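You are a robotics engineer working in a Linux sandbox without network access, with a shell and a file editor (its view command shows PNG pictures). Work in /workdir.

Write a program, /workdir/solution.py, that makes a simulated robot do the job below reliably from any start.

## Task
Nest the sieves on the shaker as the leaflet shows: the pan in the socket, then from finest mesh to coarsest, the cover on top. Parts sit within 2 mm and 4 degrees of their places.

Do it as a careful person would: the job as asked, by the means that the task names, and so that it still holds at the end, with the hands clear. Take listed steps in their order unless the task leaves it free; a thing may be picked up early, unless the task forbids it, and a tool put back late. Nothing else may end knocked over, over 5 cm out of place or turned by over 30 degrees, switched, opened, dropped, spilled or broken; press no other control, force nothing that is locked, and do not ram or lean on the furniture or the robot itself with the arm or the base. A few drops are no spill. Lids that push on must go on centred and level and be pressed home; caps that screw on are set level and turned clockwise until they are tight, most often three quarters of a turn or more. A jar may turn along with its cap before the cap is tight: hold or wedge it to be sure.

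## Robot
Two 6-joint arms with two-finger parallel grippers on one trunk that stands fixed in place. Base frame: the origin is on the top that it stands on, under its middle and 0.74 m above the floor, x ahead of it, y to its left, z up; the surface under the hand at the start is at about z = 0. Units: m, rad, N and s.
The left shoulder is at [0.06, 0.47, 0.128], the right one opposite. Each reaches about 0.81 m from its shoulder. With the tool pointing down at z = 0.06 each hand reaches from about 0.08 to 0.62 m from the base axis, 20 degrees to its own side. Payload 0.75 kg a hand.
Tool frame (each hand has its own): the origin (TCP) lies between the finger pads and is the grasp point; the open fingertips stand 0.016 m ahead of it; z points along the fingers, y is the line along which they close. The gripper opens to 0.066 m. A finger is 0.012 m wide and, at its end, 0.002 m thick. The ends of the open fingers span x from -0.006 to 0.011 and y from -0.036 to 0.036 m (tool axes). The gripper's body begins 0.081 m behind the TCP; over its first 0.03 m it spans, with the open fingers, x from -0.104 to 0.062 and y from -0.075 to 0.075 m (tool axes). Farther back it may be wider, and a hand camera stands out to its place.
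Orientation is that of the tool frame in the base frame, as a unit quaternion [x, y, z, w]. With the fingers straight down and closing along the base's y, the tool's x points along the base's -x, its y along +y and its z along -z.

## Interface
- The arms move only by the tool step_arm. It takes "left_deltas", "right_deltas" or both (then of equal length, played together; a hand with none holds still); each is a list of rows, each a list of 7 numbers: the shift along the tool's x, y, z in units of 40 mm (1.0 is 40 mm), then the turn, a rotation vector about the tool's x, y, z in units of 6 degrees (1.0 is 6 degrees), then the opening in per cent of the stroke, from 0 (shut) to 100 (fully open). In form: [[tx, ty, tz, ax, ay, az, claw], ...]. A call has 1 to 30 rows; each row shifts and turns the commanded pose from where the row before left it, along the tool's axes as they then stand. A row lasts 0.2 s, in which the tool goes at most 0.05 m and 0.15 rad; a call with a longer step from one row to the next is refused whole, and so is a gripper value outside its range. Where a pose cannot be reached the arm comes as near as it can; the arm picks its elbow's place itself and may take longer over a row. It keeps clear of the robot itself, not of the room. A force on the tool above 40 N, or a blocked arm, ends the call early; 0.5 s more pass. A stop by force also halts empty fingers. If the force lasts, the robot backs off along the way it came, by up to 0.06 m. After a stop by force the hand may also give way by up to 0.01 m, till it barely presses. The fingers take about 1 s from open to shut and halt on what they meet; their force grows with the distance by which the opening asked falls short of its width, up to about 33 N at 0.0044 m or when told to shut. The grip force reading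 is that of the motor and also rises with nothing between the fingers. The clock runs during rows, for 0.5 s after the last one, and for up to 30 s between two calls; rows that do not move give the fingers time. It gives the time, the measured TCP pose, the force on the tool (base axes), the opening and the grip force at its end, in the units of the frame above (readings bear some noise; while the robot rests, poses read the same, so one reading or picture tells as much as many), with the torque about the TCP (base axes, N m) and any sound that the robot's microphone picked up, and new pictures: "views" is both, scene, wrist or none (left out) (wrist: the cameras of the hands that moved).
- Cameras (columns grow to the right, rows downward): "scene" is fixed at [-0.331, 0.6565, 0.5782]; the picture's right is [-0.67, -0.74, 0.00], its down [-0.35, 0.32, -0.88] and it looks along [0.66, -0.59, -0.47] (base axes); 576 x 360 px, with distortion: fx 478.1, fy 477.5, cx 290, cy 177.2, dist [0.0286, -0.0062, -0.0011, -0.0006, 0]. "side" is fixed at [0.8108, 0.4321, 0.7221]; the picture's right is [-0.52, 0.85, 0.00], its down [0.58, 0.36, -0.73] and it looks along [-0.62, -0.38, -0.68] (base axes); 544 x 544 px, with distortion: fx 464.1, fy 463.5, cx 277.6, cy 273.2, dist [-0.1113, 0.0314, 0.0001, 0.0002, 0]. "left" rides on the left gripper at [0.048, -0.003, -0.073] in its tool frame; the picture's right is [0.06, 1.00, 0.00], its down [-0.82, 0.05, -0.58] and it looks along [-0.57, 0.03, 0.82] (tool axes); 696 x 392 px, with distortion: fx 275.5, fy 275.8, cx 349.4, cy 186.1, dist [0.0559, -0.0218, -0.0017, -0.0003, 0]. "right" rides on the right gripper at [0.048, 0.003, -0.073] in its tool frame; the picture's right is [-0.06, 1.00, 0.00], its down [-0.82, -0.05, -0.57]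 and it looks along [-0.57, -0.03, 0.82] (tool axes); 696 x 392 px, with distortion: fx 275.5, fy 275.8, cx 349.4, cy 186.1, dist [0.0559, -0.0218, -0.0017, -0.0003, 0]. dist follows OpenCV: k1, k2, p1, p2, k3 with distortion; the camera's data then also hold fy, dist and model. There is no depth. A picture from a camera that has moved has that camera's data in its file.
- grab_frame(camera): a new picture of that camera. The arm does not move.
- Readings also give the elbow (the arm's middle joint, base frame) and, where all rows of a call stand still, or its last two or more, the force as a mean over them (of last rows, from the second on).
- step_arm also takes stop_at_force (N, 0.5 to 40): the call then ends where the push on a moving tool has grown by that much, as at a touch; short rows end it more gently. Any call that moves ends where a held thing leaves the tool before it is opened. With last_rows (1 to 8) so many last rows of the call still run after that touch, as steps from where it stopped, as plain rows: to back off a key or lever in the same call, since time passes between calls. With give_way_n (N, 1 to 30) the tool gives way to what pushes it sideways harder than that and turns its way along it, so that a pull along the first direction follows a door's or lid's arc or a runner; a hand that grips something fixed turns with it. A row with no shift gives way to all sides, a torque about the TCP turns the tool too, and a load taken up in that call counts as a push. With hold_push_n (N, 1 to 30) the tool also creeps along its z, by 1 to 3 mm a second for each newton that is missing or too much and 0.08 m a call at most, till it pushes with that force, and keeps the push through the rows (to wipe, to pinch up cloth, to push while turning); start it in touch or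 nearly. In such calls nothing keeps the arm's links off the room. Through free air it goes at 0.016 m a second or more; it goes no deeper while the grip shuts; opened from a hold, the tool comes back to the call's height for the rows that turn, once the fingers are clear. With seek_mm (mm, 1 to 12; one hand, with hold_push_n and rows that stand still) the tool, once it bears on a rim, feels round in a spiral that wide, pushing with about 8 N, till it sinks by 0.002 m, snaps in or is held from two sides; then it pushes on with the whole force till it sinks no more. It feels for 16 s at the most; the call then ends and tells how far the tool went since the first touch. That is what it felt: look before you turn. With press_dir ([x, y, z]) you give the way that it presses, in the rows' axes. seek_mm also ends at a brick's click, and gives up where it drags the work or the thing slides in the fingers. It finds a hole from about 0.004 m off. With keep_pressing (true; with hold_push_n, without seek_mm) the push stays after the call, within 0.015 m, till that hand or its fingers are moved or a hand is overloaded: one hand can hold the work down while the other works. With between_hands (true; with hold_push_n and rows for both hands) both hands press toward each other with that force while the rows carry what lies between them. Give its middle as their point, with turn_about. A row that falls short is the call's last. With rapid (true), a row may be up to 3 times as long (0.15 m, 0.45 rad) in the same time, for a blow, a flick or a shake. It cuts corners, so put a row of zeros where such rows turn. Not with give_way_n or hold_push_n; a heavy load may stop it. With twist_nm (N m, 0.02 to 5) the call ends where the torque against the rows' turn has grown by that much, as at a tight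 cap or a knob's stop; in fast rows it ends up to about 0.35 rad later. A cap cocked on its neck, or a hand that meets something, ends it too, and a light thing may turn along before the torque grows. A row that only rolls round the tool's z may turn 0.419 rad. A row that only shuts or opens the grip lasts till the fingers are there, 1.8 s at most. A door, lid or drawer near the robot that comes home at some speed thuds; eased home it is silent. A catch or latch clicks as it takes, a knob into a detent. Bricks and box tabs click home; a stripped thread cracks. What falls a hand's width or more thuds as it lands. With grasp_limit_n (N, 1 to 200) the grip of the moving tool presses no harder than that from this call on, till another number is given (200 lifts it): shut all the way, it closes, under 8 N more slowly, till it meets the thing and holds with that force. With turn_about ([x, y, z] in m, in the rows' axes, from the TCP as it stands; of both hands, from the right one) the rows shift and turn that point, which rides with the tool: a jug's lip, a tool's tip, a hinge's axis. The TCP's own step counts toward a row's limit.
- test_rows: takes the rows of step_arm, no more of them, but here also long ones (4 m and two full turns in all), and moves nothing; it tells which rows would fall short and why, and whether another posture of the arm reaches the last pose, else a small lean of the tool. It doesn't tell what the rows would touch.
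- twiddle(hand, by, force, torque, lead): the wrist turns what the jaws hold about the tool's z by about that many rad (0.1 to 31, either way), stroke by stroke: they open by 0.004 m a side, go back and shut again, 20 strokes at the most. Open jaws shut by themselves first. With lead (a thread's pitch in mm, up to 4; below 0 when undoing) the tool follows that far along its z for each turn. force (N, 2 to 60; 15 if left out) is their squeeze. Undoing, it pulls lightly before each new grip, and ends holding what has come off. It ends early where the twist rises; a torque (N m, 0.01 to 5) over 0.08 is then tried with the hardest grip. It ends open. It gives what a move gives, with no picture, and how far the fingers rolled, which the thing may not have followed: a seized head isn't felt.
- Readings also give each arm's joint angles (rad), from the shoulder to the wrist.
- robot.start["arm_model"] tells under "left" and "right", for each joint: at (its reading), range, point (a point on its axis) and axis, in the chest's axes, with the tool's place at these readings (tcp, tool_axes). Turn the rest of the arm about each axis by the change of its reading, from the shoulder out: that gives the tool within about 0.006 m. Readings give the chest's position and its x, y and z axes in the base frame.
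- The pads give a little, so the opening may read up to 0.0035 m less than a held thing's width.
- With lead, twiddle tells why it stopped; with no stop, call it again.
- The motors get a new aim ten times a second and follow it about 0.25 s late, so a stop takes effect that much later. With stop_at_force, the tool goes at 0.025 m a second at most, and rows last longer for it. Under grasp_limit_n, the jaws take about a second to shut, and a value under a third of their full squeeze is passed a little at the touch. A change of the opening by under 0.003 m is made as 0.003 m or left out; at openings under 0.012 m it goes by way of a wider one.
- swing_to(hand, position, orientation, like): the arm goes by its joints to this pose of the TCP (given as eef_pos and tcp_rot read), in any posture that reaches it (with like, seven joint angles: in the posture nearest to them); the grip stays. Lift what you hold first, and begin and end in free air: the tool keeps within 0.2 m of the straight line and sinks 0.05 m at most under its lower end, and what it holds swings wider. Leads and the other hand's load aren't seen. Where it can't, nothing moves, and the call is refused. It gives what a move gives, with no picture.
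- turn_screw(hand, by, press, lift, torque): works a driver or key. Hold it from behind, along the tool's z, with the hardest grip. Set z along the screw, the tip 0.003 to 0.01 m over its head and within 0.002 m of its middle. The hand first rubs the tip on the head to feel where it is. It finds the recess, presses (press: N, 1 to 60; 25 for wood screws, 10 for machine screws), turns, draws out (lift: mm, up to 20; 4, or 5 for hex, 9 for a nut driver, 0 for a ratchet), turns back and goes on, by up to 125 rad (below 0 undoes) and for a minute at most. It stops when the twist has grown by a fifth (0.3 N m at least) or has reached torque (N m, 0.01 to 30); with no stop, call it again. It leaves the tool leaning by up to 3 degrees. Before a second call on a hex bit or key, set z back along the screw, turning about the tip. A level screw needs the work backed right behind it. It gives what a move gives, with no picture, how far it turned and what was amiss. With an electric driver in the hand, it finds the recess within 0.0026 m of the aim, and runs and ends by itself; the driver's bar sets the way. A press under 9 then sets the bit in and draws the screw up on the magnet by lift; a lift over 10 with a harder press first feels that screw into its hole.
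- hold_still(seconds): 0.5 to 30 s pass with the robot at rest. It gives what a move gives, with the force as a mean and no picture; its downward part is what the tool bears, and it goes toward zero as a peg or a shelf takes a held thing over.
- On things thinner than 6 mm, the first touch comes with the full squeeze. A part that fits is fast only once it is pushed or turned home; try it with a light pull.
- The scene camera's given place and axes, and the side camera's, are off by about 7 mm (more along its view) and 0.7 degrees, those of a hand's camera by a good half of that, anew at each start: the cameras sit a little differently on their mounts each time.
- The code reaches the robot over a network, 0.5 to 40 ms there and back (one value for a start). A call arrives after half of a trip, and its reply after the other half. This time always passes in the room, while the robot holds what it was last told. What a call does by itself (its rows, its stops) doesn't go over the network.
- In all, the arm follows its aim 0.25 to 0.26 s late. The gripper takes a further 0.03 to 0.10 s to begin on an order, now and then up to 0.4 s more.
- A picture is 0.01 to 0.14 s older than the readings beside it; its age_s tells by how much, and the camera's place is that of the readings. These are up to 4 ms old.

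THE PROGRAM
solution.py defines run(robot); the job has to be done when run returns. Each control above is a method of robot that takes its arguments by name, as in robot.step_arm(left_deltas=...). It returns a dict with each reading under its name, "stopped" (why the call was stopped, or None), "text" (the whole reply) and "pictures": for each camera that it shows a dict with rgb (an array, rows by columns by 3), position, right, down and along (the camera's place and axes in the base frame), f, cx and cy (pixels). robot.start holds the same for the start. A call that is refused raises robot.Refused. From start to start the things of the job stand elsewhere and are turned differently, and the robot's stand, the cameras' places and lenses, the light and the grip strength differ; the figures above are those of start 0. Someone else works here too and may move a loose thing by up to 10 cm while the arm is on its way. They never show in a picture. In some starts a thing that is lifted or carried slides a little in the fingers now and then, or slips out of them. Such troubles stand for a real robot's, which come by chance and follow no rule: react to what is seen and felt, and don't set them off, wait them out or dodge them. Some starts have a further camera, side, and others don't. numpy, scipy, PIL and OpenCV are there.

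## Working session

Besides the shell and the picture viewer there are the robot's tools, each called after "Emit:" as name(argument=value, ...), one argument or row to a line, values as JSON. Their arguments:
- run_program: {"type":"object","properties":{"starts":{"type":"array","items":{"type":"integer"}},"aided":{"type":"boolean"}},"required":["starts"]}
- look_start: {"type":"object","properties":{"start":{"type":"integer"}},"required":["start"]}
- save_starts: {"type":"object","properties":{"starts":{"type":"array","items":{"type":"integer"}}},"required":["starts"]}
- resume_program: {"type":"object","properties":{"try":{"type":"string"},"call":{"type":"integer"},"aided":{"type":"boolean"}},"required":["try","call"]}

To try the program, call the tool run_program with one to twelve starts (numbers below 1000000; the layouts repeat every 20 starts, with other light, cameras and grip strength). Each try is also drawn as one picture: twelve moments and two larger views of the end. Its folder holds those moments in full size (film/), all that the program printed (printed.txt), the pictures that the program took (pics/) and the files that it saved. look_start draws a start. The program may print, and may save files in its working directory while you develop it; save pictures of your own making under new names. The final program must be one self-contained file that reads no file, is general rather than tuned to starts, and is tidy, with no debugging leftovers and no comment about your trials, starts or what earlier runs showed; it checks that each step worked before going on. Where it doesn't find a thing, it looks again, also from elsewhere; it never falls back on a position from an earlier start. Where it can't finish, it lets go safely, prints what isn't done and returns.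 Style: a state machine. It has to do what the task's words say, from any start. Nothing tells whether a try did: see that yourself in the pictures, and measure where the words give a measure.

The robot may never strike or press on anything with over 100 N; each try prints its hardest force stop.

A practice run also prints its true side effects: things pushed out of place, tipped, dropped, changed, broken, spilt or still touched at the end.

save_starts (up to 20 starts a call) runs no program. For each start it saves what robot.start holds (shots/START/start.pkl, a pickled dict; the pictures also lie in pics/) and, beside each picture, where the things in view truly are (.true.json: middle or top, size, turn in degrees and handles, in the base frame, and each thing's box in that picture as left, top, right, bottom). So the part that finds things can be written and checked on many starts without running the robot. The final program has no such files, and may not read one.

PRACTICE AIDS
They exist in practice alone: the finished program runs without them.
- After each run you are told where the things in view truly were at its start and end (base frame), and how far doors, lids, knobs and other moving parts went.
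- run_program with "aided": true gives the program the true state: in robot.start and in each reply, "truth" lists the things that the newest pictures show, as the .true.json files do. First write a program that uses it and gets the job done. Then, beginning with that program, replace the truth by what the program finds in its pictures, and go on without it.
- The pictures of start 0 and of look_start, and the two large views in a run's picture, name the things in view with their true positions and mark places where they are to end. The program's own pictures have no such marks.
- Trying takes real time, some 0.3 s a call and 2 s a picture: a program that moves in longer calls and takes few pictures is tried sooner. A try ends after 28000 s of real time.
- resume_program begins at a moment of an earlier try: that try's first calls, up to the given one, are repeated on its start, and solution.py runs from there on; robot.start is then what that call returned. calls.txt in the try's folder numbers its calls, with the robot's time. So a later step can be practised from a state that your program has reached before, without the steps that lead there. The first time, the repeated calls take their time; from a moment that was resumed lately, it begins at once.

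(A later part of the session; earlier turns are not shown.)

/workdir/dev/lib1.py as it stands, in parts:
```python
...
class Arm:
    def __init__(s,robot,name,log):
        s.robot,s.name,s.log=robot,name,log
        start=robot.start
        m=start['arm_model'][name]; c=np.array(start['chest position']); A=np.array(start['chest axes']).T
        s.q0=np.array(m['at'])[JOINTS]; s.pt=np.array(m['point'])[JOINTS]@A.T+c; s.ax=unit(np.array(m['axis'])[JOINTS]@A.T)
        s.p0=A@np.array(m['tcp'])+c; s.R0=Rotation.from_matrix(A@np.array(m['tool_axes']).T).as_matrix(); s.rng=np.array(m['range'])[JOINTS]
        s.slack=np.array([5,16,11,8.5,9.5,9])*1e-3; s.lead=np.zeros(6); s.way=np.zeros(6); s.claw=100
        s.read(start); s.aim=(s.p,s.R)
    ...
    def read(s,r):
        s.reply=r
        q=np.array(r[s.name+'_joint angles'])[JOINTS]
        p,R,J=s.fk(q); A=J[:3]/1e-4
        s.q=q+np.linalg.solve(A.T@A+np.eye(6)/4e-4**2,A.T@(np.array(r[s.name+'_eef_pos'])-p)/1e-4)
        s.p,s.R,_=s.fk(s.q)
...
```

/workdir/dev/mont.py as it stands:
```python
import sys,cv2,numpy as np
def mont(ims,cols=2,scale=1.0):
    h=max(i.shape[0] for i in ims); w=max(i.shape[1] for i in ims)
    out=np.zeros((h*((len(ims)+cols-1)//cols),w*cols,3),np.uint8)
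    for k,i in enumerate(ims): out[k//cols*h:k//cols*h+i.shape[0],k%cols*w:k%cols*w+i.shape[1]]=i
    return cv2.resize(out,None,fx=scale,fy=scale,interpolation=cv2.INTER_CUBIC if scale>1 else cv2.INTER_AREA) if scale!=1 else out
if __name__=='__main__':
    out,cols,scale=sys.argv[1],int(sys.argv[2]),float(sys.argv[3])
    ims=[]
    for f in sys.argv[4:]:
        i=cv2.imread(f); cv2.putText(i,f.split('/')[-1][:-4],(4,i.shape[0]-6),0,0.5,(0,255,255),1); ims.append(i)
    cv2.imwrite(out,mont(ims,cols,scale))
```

View /workdir/tmp/a.png

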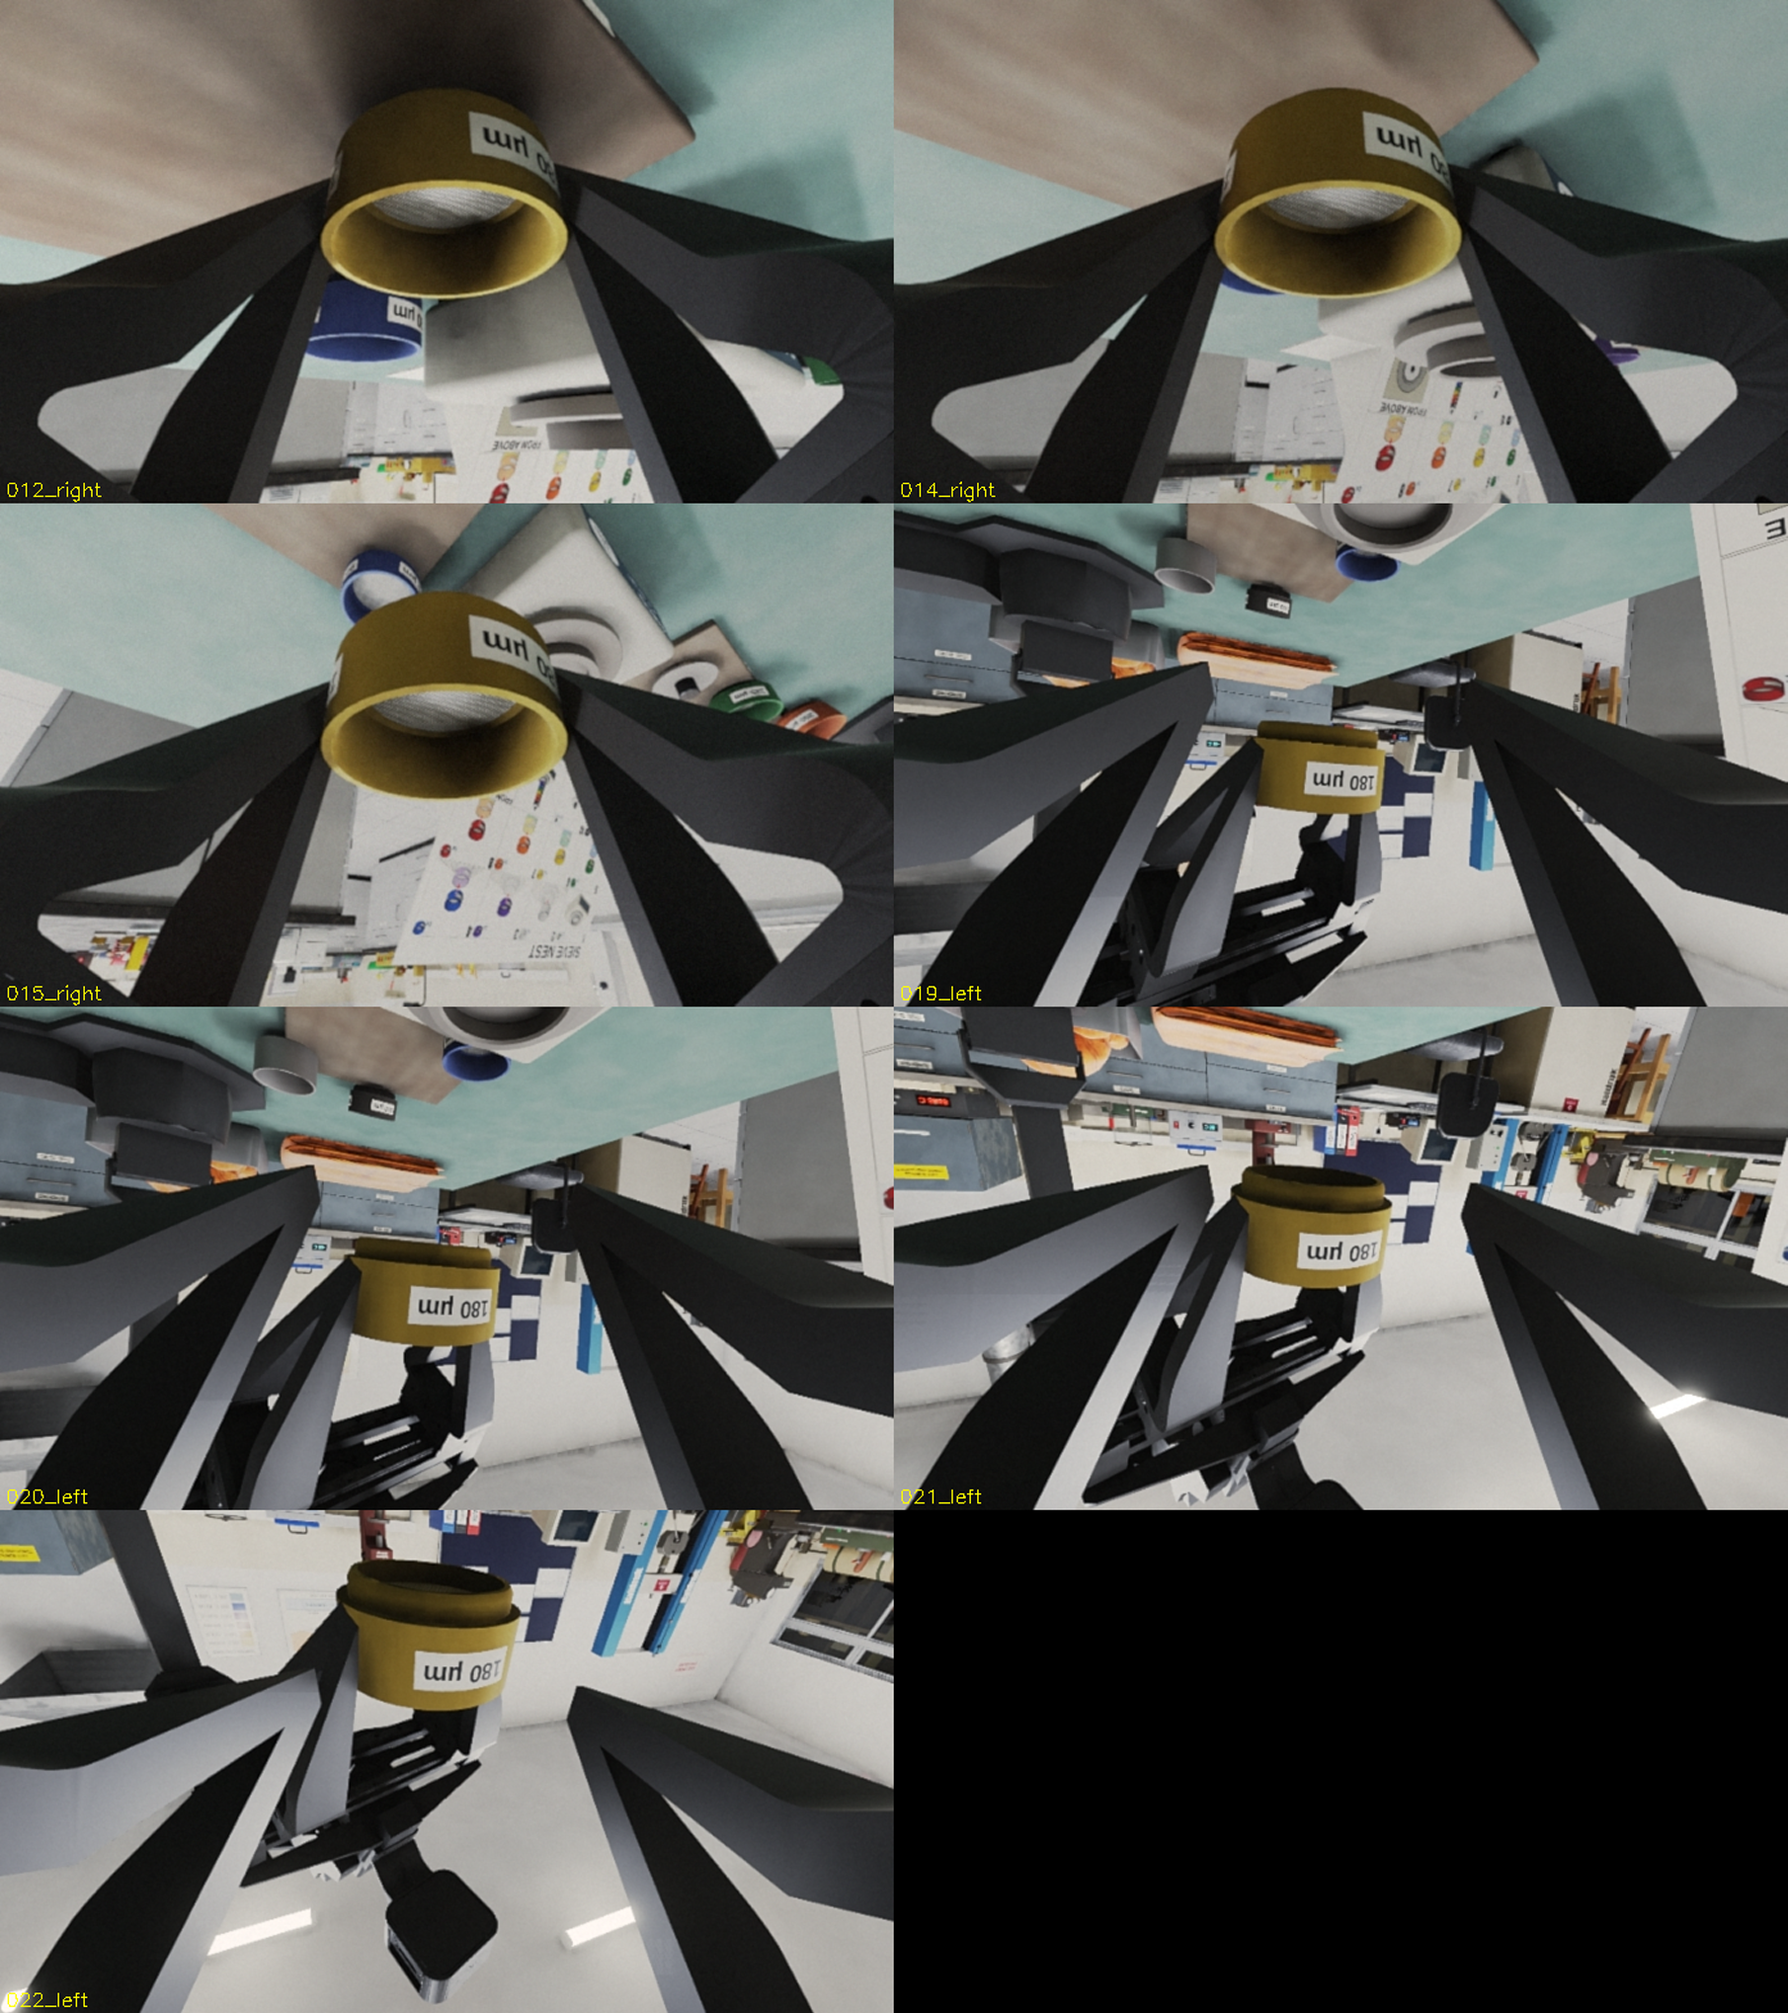

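```bash
cd /workdir; cat > dev/crop.py <<'E'
import pickle,cv2,sys,numpy as np
sys.path.insert(0,'/workdir/dev')
from mont import mont
ims=[]
for d,tag,hand in [('2','pan2','right'),('9','black2','right'),('2','cover2','left'),('2','shaker2','right'),('13','pan2','right'),('16','black2','right'),('6','cover2','left'),('9','shaker0','right'),('18','red2','left')]:
    for l in pickle.load(open(f'runs/007_start{d}/log.pkl','rb'))[1:]:
        if l['tag']==tag and l['hand']==hand:
            i=l['pictures'][hand]['rgb'][...,::-1][0:200,230:470].copy(); ims.append(i)
cv2.imwrite('tmp/a.png',mont(ims,3,2.5))
E
python3 dev/crop.py
```

```text
(no output)
```

View /workdir/tmp/a.png

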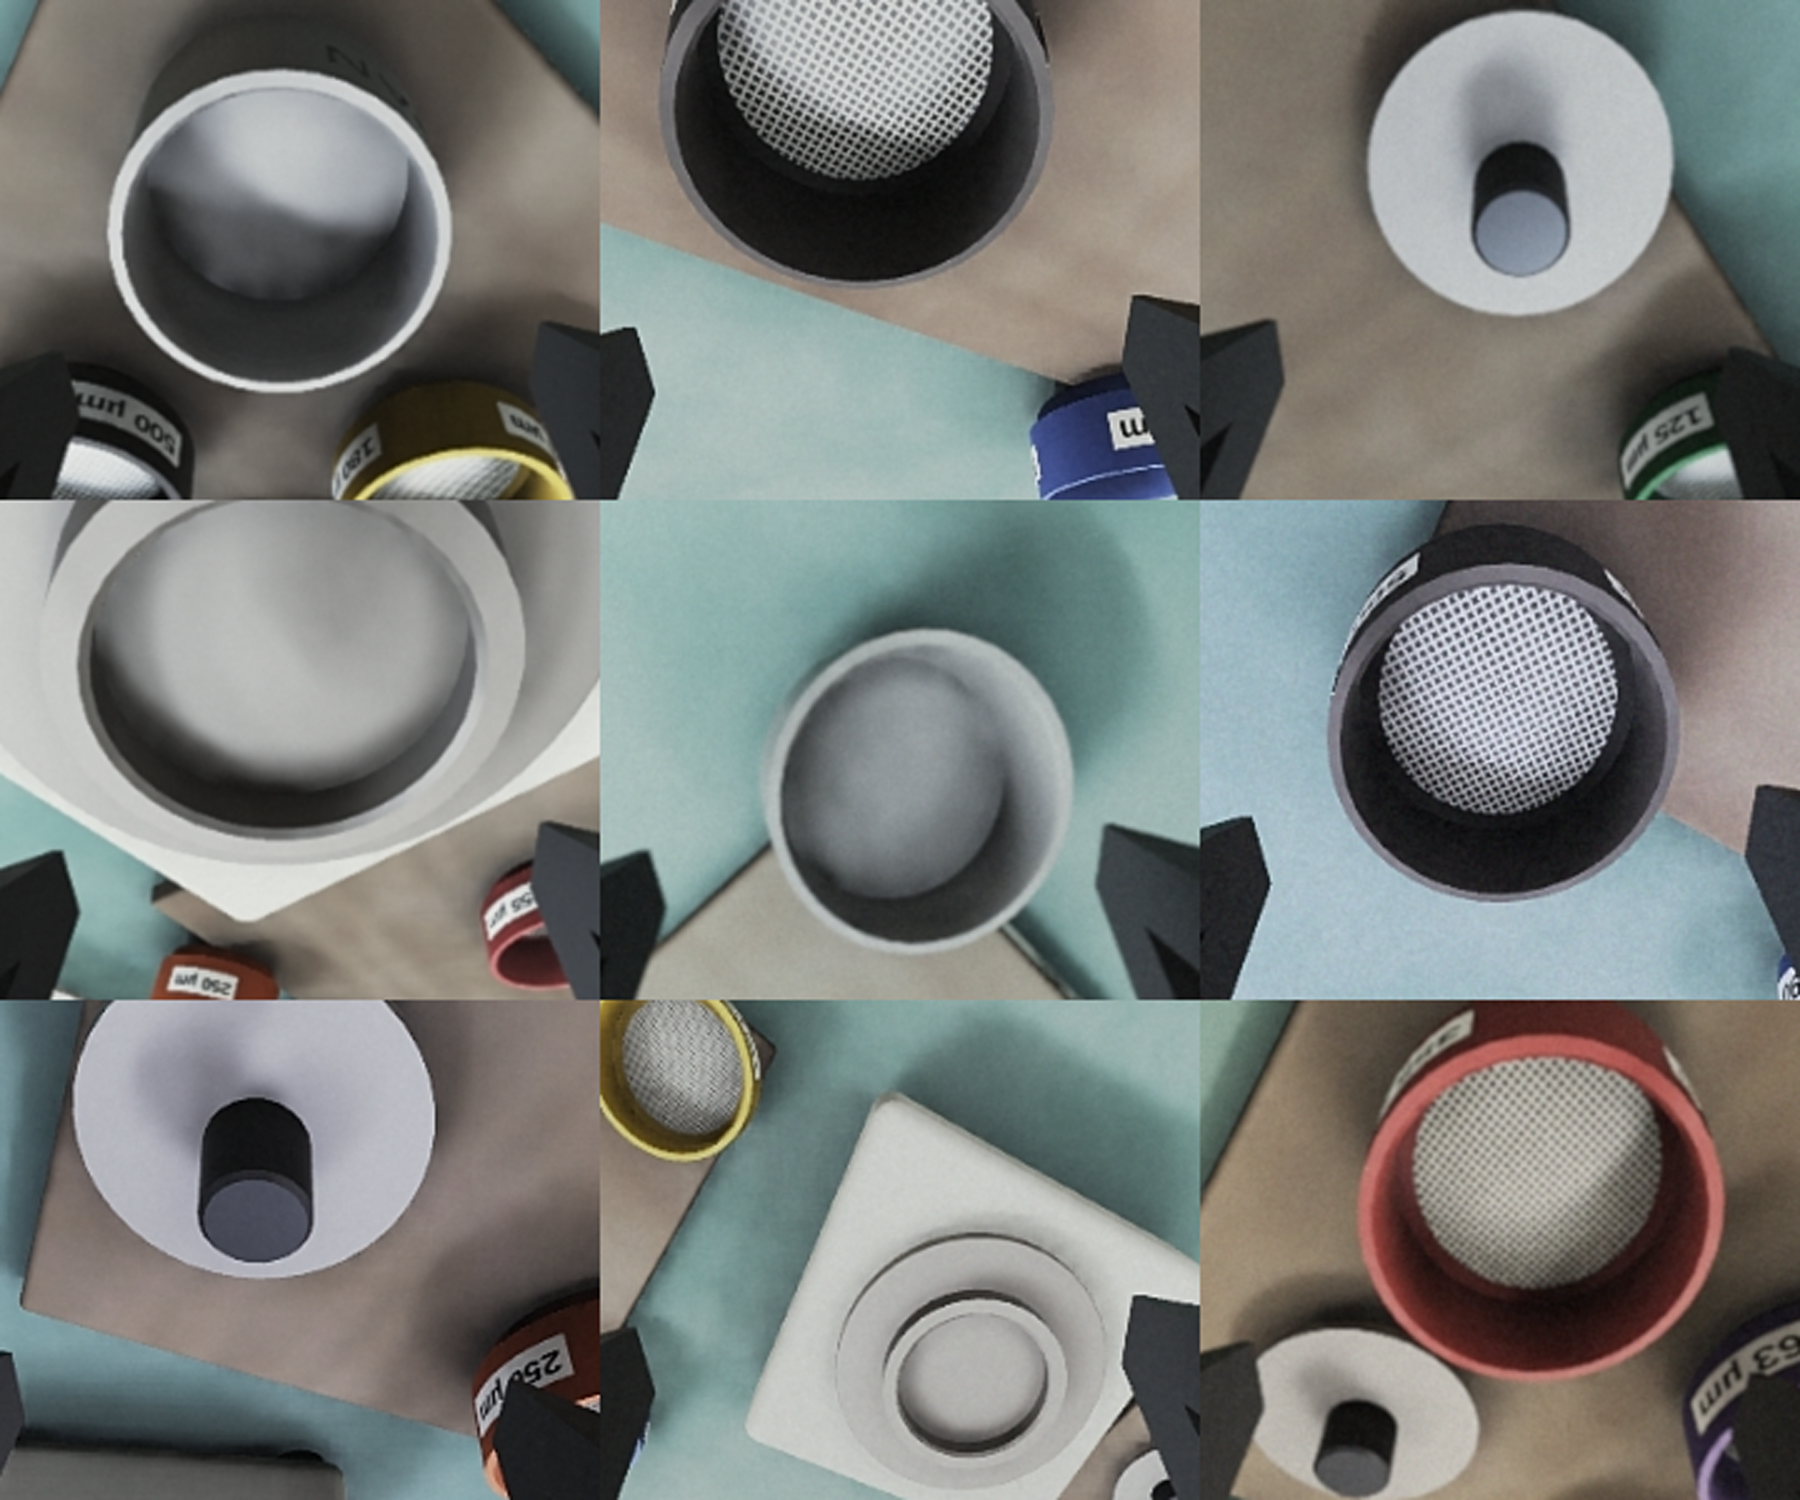

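```bash
mkdir -p /workdir/src; cd /workdir; cat > src/p1_base.py <<'E'
from dataclasses import dataclass, field, replace

import cv2
import numpy as np
from scipy.spatial.transform import Rotation

MM = 0.001
DEG = np.pi / 180
UP = np.array([0.0, 0.0, 1.0])


# ---------------------------------------------------------------- geometry

def norm(v):
    return np.linalg.norm(v, axis=-1)


def unit(v):
    return v / np.maximum(norm(v), 1e-12)[..., None]


def turn(vector):
    """The rotation matrix of a rotation vector."""
    angle = norm(vector)
    if angle < 1e-12:
        return np.eye(3)
    x, y, z = np.asarray(vector) / angle
    cross = np.array([[0, -z, y], [z, 0, -x], [-y, x, 0]])
    return np.eye(3) + np.sin(angle) * cross + (1 - np.cos(angle)) * cross @ cross


def rotvec(matrix):
    return Rotation.from_matrix(matrix).as_rotvec()


def swing(a, b):
    """The rotation vector of the shortest turn from unit vector a to b."""
    axis = np.cross(a, b)
    return unit(axis) * np.arctan2(norm(axis), a @ b)


def pointing(heading, lean):
    """The tool's axes when it points down, leaning forward along a heading."""
    return turn(UP * heading) @ turn([0, -lean, 0]) @ np.diag([-1.0, 1.0, -1.0])


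@dataclass(frozen=True)
class Pose:
    """Where a round part is: the middle of its upper face, and its axis."""
    top: np.ndarray
    axis: np.ndarray

    def out_of(self, origin, axes):
        return Pose(origin + axes @ self.top, axes @ self.axis)

    def into(self, origin, axes):
        return Pose(axes.T @ (self.top - origin), axes.T @ self.axis)

    def raised(self, height):
        return Pose(self.top + height * self.axis, self.axis)

E
cat > src/p2_vision.py <<'E'

# ---------------------------------------------------------------- the parts

@dataclass(frozen=True)
class Shape:
    """A turned part, in mm; heights count from its upper face."""
    edges: tuple    # radius, height, weight, +1 / -1 if brighter / darker inside
    walls: tuple    # radius, lower end, upper end
    solids: tuple   # inner radius, outer radius, lower end, upper end


SIEVE = Shape(edges=((29, 0, 1, 0), (26, -1.5, 0.4, 0), (27.5, 0, 0.4, 0), (23.3, -22, 0.6, 1), (29, -24, 0.8, 0)),
              walls=((29, -24, 0),),
              solids=((26, 29, -24, -1.5), (27.5, 29, -1.5, 0)))
PAN = Shape(edges=((29, 0, 1, 0), (26, -1.5, 0.4, 0), (27.5, 0, 0.4, 0), (26, -28, 0.4, 0), (29, -31, 0.6, 0)),
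            walls=((29, -31, 0),),
            solids=((26, 29, -31, -1.5), (27.5, 29, -1.5, 0)))
COVER = Shape(edges=((29, 0, 1, 0), (8, 17, 1, 0), (8, 0, 1, -1)),
              walls=((8, 0, 17),),
              solids=((0, 29, -3, 0), (0, 8, 0, 17)))
SOCKET = Shape(edges=((36, 0, 1, 0), (31.5, 0, 1, 0), (30, -1.5, 0.5, 0), (36, -10, 0.6, 0), (55, -10, 0.6, 0)),
               walls=(),
               solids=((30, 36, -10, -1.5), (31.5, 36, -1.5, 0)))


def hidden(solids, points, eye):
    """Which points the solids hide from the eye, all in the part's own frame (mm)."""
    ray = eye - points
    rise = np.where(np.abs(ray[..., 2]) < 1e-6, 1e-6, ray[..., 2])
    a = np.maximum(ray[..., 0] ** 2 + ray[..., 1] ** 2, 1e-9)
    b = points[..., 0] * ray[..., 0] + points[..., 1] * ray[..., 1]
    c = points[..., 0] ** 2 + points[..., 1] ** 2
    result = np.zeros(a.shape, bool)
    for inner, outer, low, high in solids:
        ends = (low + 0.1 - points[..., 2]) / rise, (high - 0.1 - points[..., 2]) / rise
        first, last = np.maximum(np.minimum(*ends), 0), np.minimum(np.maximum(*ends), 1)
        nearest = np.clip(-b / a, first, last)
        least, most = (a * nearest + 2 * b) * nearest + c, np.maximum(
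            (a * first + 2 * b) * first, (a * last + 2 * b) * last) + c
        result |= (last > first) & (least < (outer - 0.05) ** 2) & (most > (inner + 0.05) ** 2)
    return result


def local_frames(tops, axes, eye):
    """For each pose a frame (rows x, y, z) whose x points to the eye's side, and the eye in it."""
    offset = eye - tops
    height = (offset * axes).sum(-1, keepdims=True)
    toward = unit(offset - height * axes + 1e-9 * np.cross(axes, [0.6, 0.8, 0.0]))
    frames = np.stack([toward, np.cross(axes, toward), axes], -2)
    return frames, np.einsum("...ij,...j->...i", frames, offset) / MM


def outline(shape, tops, axes, eye, count):
    """Points along a shape's edges at many poses: place, direction, weight (0 if hidden), shade."""
    frames, eyes = local_frames(tops, axes, eye)
    points, along, weight, shade = [], [], [], []
    for radius, height, worth, sign in shape.edges:
        angle = np.linspace(0, 2 * np.pi, int(count * min(1, radius / 16)), endpoint=False) + 0.03
        ring = np.stack([np.cos(angle), np.sin(angle), 0 * angle], -1)
        points.append(np.broadcast_to(radius * ring + height * UP, (len(tops),) + ring.shape))
        along.append(np.cross(UP, ring))
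        weight += [worth] * len(ring)
        shade += [sign] * len(ring)
    weight = [np.broadcast_to(weight, (len(tops), len(weight)))]
    for radius, low, high in shape.walls:
        heights = np.linspace(low, high, count // 8 + 2)[1:-1]
        cosine = np.minimum(radius / np.maximum(eyes[:, :1], 1e-6), 1)
        for side in (-1, 1):
            points.append(np.stack(np.broadcast_arrays(
                radius * cosine, side * radius * np.sqrt(1 - cosine ** 2), heights), -1))
            along.append(np.tile(UP, (len(heights), 1)))
            weight.append(np.repeat(cosine < 0.9, len(heights), 1))
            shade += [0] * len(heights)
    points = np.concatenate(points, 1)
    weight = np.concatenate(weight, 1) * ~hidden(shape.solids, points, eyes[:, None])
    return tops[:, None] + MM * points @ frames, np.concatenate(along) @ frames, weight, np.array(shade)


# ---------------------------------------------------------------- pictures

def sample(image, pixels, how=cv2.INTER_LINEAR):
    grid = np.ascontiguousarray(pixels, np.float32).reshape(len(pixels), -1, 2)
    values = cv2.remap(image, grid, None, how, borderMode=cv2.BORDER_REPLICATE)
    return values.reshape(pixels.shape[:-1] + image.shape[2:])


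def edge_field(image, blur):
    """How strong an edge each pixel holds, with twice its normal's angle as a vector."""
    smooth = cv2.GaussianBlur(image, (0, 0), blur)
    level = cv2.GaussianBlur(image.mean(2), (0, 0), 3 * blur) + 40
    gx, gy = (cv2.Sobel(smooth, cv2.CV_32F, *order) * (blur / 8) for order in ((1, 0), (0, 1)))
    twice = np.dstack([(gx * gx - gy * gy).mean(2), 2 * (gx * gy).mean(2)])
    return cv2.GaussianBlur(twice / (norm(twice) + (0.03 * level) ** 2)[..., None], (0, 0), 0.7 * blur)


class View:
    """A hand camera's picture, with the camera's place in the base frame."""

    def __init__(self, picture, shift=0.0):
        self.image = cv2.GaussianBlur(picture["rgb"].astype(np.float32), (0, 0), 0.5)
        self.eye = np.array(picture["position"]) + shift
        self.axes = Rotation.from_matrix([picture[k] for k in ("right", "down", "along")]).as_matrix()
        self.focal = np.array([picture["f"], picture.get("fy", picture["f"])])
        self.centre = np.array([picture["cx"], picture["cy"]])
        self.lens = np.array(picture.get("dist", np.zeros(5)), float)
        self.clear = np.zeros(self.image.shape[:2], np.uint8)
        self.clear[2:-2, 2:-2] = 1
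        self.screens = []
        self.fields = {}

    def project(self, points):
        seen = (points - self.eye) @ self.axes.T
        depth = np.maximum(seen[..., 2], 1e-3)
        x, y = np.clip(seen[..., 0] / depth, -1.7, 1.7), np.clip(seen[..., 1] / depth, -1.0, 1.0)
        k1, k2, p1, p2, k3 = self.lens
        r2 = x * x + y * y
        gain = 1 + r2 * (k1 + r2 * (k2 + r2 * k3))
        bent = np.stack([x * gain + 2 * p1 * x * y + p2 * (r2 + 2 * x * x),
                         y * gain + 2 * p2 * x * y + p1 * (r2 + 2 * y * y)], -1)
        return bent * self.focal + self.centre

    def scale(self, point):
        """Pixels to the millimetre at a point."""
        return self.focal[0] * MM / max((point - self.eye) @ self.axes[2], 0.03)

    def shows(self, points, pixels):
        shown = sample(self.clear, pixels, cv2.INTER_NEAREST) > 0
        for solids, pose in self.screens:
            frame, eye = local_frames(pose.top, pose.axis, self.eye)
            shown &= ~hidden(solids, (points - pose.top) @ frame.T / MM, eye)
        return shown

    def trace(self, shape, tops, axes, count):
        """A shape's edge points at many poses, with their pixels, normals, weights and shades."""
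        points, along, weight, shade = outline(shape, tops, axes, self.eye, count)
        pixels = self.project(points)
        step = self.project(points + 0.1 * MM * along) - pixels
        normals = unit(step[..., ::-1] * [-1, 1])
        return points, pixels, normals, weight, self.shows(points, pixels), shade

    def rough_score(self, shape, tops, axes, blur):
        if blur not in self.fields:
            self.fields[blur] = edge_field(self.image, blur)
        _, pixels, normals, weight, shown, _ = self.trace(shape, tops, axes, 24)
        found, (x, y) = sample(self.fields[blur], pixels), np.moveaxis(normals, -1, 0)
        match = found[..., 0] * (x * x - y * y) + found[..., 1] * 2 * x * y
        return (weight * shown * match).sum(1) / ((weight * shown).sum(1) + 0.1 * weight.sum(1))

    def edges_near(self, pixels, normals, shade, reach):
        """The offsets (px) along each normal at which edges lie, and how clear each is (0 to 1)."""
        offsets = np.arange(-reach - 1, reach + 1.1, 0.5)
        sideways = np.array([-2.4, -1.2, 0, 1.2, 2.4])[:, None] * (normals[:, None, None, ::-1] * [-1, 1])
        strip = pixels[:, None, None] + offsets[:, None, None] * normals[:, None, None] + sideways
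        profile = sample(self.image, strip, cv2.INTER_CUBIC).mean(2)
        slope = profile[:, 2:] - profile[:, :-2]
        size = norm(slope) / np.sqrt(3)
        before, at, after = size[:, :-2], size[:, 1:-1], size[:, 2:]
        peak = (at > before) & (at >= after) & (shade[:, None] * slope[:, 1:-1].sum(2) <= 0)
        where = offsets[2:-2] + 0.25 * (before - after) / np.minimum(before - 2 * at + after, -1e-6) * peak
        faint = 0.03 * (profile.mean(2)[:, 2:-2] + 40)
        return where, peak * at ** 2 / (at ** 2 + faint ** 2)


# ---------------------------------------------------------------- fitting a shape

@dataclass(frozen=True)
class Guess:
    """An expected pose, and how far it may be off across its axis, along it (m) and in tilt."""
    pose: Pose
    across: float
    along: float
    tilt: float

    def basis(self):
        first = unit(np.cross(self.pose.axis, [0.3, 0.95, 0.01]))
        return np.array([first, np.cross(self.pose.axis, first), self.pose.axis])

    def poses(self, errors):
        """Tops and axes for errors given in units of the doubt."""
        basis = self.basis()
        tops = self.pose.top + errors[:, :3] * [self.across, self.across, self.along] @ basis
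        return tops, unit(self.pose.axis + self.tilt * errors[:, 3:] @ basis[:2])


@dataclass(frozen=True)
class Fit:
    pose: Pose
    match: float     # share of the edges in view that the picture bears out
    shown: float     # share of the edges that are in view
    worth: float     # match, less a charge for straying from the guess
    error: np.ndarray


def refine(view, shape, guess, error, widths):
    """Draws the shape's edges onto the picture's, with a capture width (px) that narrows."""
    probes = np.vstack([np.zeros(5), 1e-3 * np.eye(5)])
    for width in widths:
        tops, axes = guess.poses(error + probes)
        points, pixels, normals, weight, shown, shade = view.trace(shape, tops[:1], axes[:1], 48)
        use = (weight[0] > 0) & shown[0]
        share = weight[0, use].sum() / weight.sum()
        if use.sum() < 12:
            return Fit(Pose(tops[0], axes[0]), 0.0, share, -1.0, error)
        points, pixels, normals, weight = points[0, use], pixels[0, use], normals[0, use], weight[0, use]
        moved = tops[1:, None] + points - tops[0] + np.cross(np.cross(axes[0], axes[1:])[:, None], points - tops[0])
        slopes = ((view.project(moved) - pixels) * normals).sum(2).T / 1e-3
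        inward = np.sign(((pixels - view.project(tops[0] + ((points - tops[0]) @ axes[0])[:, None] * axes[0]))
                          * normals).sum(1))
        where, clear = view.edges_near(pixels, normals, shade[use] * inward, np.ceil(2.5 * width))
        step = np.zeros(5)
        for _ in range(3):
            pull = clear * np.exp(-0.5 * ((where - (slopes @ step)[:, None]) / width) ** 2)
            pull = pull * clear
            total = pull.sum(1)
            trust = 0.25 * weight * total / (total + 0.25) / width ** 2
            goal = (pull * where).sum(1) / np.maximum(total, 1e-9)
            step = np.linalg.solve((slopes.T * trust) @ slopes + np.eye(5), slopes.T @ (trust * goal) - error)
        error = error + step
    borne = (clear * np.exp(-0.5 * ((where - (slopes @ step)[:, None]) / 0.8) ** 2)).max(1)
    match = weight @ borne / (weight.sum() + 3)
    tops, axes = guess.poses(error[None])
    return Fit(Pose(tops[0], axes[0]), match, share, match - 0.005 * error @ error, error)


def locate(view, shape, guess, tries=1500):
    """The best fit of a shape near a guess: a random search on blurred edges, then fine fits."""
    scale = view.scale(guess.pose.top)
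    blur = 1.0 if scale < 1.3 else 1.6 if scale < 2.1 else 2.4
    random = np.random.default_rng(0)

    def best(errors, count):
        score = view.rough_score(shape, *guess.poses(errors), blur) - 0.005 * (errors ** 2).sum(1)
        return errors[np.argsort(-score)[:count]]

    grain = np.minimum([2 * MM / guess.across] * 2 + [3 * MM / guess.along] + [6 * DEG / guess.tilt] * 2, 0.5)
    seeds = best(1.2 * random.normal(size=(tries, 5)), 12)
    seeds = best(np.repeat(seeds, 40, 0) + grain * random.normal(size=(480, 5)), 60)
    starts = [np.zeros(5)]
    for seed in seeds:
        if len(starts) < 7 and min(norm((seed - other) / grain) for other in starts) > 1.5:
            starts.append(seed)
    fits = [refine(view, shape, guess, start, (1.4 * blur, 0.9 * blur, 0.9)) for start in starts]
    return refine(view, shape, guess, max(fits, key=lambda fit: fit.worth).error, (0.8, 0.6, 0.6))

E
cat > dev/dbg.py <<'E'
import pickle,sys,time,glob
sys.path.insert(0,'/workdir/dev')
from mont import mont
for f in sorted(glob.glob('/workdir/src/p[1-9]*.py')): exec(compile(open(f).read(),f,'exec'))
np.set_printoptions(precision=2,suppress=True,linewidth=200)
def draw(view,shape,pose,size=400,text='',half=None,im=None):
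    pts,pix,nor,w,sh,_=view.trace(shape,pose.top[None],pose.axis[None],48)
    c=view.project(pose.top-pose.axis*0.008); half=half or view.scale(pose.top)*(48 if shape is not SOCKET else 65)
    k=size/2/half; M=np.array([[k,0,size/2-k*c[0]],[0,k,size/2-k*c[1]]])
    if im is None: im=cv2.warpAffine((255*(view.image[...,::-1].clip(0,255)/255)**0.75).astype(np.uint8),M,(size,size),flags=cv2.INTER_CUBIC)
    for p,a,b in zip(pix[0],w[0],sh[0]):
        if a>0 and b:
            q=M@[*p,1]; cv2.circle(im,(int(q[0]*8),int(q[1]*8)),8,(255,0,255),-1,cv2.LINE_AA,3)
    cv2.putText(im,text,(3,size-6),0,0.45,(0,255,255),1)
    return im
def short(n): return n.split()[0] if 'test' in n else n.split()[-1]
def truthmap(T): return {short(t['name']):t for t in T or []}
def shape_of(n): return {'pan':PAN,'cover':COVER,'shaker':SOCKET}.get(n,SIEVE)
def true_top(n,t): return np.array(t['centre'])+UP*{'shaker':0.042,'cover':-0.0035}.get(n,0.0155)
E
cat > dev/t1.py <<'E'
exec(open('/workdir/dev/dbg.py').read())
ims=[]
for s in (2,6,9,13,16,18):
    for l in pickle.load(open(f'runs/007_start{s}/log.pkl','rb'))[1:]:
        n=l['tag'][:-1]
        if l['tag'] not in sys.argv[1].split(','): continue
        t=truthmap(l['truth']).get(n)
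        if not t: continue
        v=View(l['pictures'][l['hand']]); t0=time.time()
        f=locate(v,shape_of(n),Guess(Pose(true_top(n,t),UP),0.010,0.007,(5 if n in('shaker','cover') else 13)*DEG))
        tx=f"{s} {l['tag']} m{f.match:.2f} s{f.shown:.2f} t{np.degrees(np.arccos(f.pose.axis[2])):.1f}/{t['tilt']}"
        print(tx,(f.pose.top-true_top(n,t))*1000,np.degrees(f.pose.axis[:2]),round(time.time()-t0,2))
        ims.append(draw(v,shape_of(n),f.pose,330,tx))
cv2.imwrite('tmp/a.png',mont(ims,6))
E
python3 dev/t1.py pan2,black2,red2,cover2,shaker0
```

```text
2 shaker0 m0.45 s1.00 t6.7/0 [-0.23 -4.21 -4.97] [-6.61 -1.03] 0.15
2 pan2 m0.57 s1.00 t1.1/0 [ 0.16 -1.58 -1.88] [-0.7   0.81] 0.16
2 black2 m0.60 s1.00 t1.6/0 [ 0.82 -0.59 -2.44] [-0.33  1.58] 0.15
2 shaker0 m0.49 s1.00 t4.2/0 [  7.81  14.34 -17.81] [ 1.84 -3.78] 0.12
2 cover2 m0.71 s1.00 t2.4/0 [ 1.78  3.71 -4.89] [ 2.32 -0.76] 0.08
2 red2 m0.57 s0.78 t1.8/0 [ 3.59  4.01 -8.98] [0.22 1.77] 0.14
6 shaker0 m0.56 s1.00 t2.7/0 [-4.96 13.22 -4.84] [1.68 2.14] 0.14
6 pan2 m0.54 s1.00 t2.3/0 [-5.87  3.2  -3.91] [-1.67 -1.57] 0.15
6 black2 m0.62 s1.00 t2.1/0 [-3.7   4.08 -3.64] [-2.04 -0.65] 0.14
6 shaker0 m0.60 s1.00 t8.4/0 [11.17 -5.09 -4.09] [ 1.34 -8.23] 0.13
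6 cover2 m0.70 s0.88 t1.3/0 [-7.53 -2.31  7.32] [0.7  1.05] 0.09
6 red2 m0.62 s0.91 t1.7/0 [-3.45 -5.28  6.07] [1.31 1.13] 0.15
9 shaker0 m0.66 s1.00 t2.9/0 [  2.97 -10.26  -4.1 ] [-0.17  2.88] 0.13
9 pan2 m0.65 s0.86 t18.3/18 [-5.88 -8.42 -3.1 ] [-17.89   1.59] 0.15
9 black2 m0.60 s0.71 t2.1/0 [ 0.05 -5.84 -7.74] [ 2.07 -0.24] 0.13
9 shaker0 m0.44 s1.00 t3.9/0 [  5.03   3.74 -11.08] [2.88 2.62] 0.13
9 cover2 m0.65 s0.84 t2.0/0 [2.49 6.17 2.01] [-0.83 -1.84] 0.08
9 red2 m0.53 s0.91 t2.1/0 [1.26 4.1  2.1 ] [ 0.27 -2.11] 0.14
13 shaker0 m0.39 s1.00 t5.5/0 [-5.02  6.25 -8.54] [-0.78  5.42] 0.13
13 pan2 m0.44 s1.00 t14.8/18 [ -2.37   5.48 -10.23] [-13.88  -4.73] 0.15
13 black2 m0.63 s1.00 t17.0/17 [ 7.57 -2.78 -5.63] [ 10.32 -13.14] 0.16
13 shaker0 m0.53 s1.00 t2.8/0 [ -6.22  -9.81 -10.17] [-2.03  1.86] 0.12
13 cover2 m0.70 s0.83 t1.8/0 [-3.17 -0.18  2.74] [-1.63  0.67] 0.08
13 red2 m0.59 s1.00 t2.9/0 [-0.69 -2.   -2.93] [0.63 2.87] 0.13
16 shaker0 m0.63 s1.00 t2.4/0 [-0.62  8.56 -1.04] [-2.36  0.36] 0.13
16 pan2 m0.62 s1.00 t2.7/0 [-3.54  3.87  0.46] [-2.05 -1.69] 0.14
16 black2 m0.66 s1.00 t3.6/0 [-3.73  0.93  0.14] [-3.34  1.26] 0.13
16 shaker0 m0.43 s1.00 t7.3/0 [ 8.77 -8.75 -8.96] [-4.29  5.91] 0.11
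16 cover2 m0.67 s1.00 t3.6/0 [  1.29 -11.66   2.94] [-3.16  1.8 ] 0.08
16 red2 m0.64 s1.00 t3.5/0 [  5.22 -11.86  -0.3 ] [-3.46  0.72] 0.13
18 shaker0 m0.32 s1.00 t1.6/0 [-13.61   6.89  -6.29] [-1.45  0.78] 0.14
18 pan2 m0.54 s1.00 t24.0/21 [-1.52 -0.89 -5.26] [  1.81 -23.25] 0.14
18 black2 m0.59 s0.90 t3.0/0 [ 1.09  1.2  -2.77] [ 1.37 -2.64] 0.13
18 shaker0 m0.53 s1.00 t8.3/0 [  4.58   2.89 -11.97] [ 3.52 -7.5 ] 0.12
18 cover2 m0.65 s0.83 t1.4/0 [2.91 7.74 2.28] [-0.49 -1.32] 0.07
18 red2 m0.54 s0.97 t3.7/0 [ 3.81  4.01 -2.05] [-2.4  -2.83] 0.14
```

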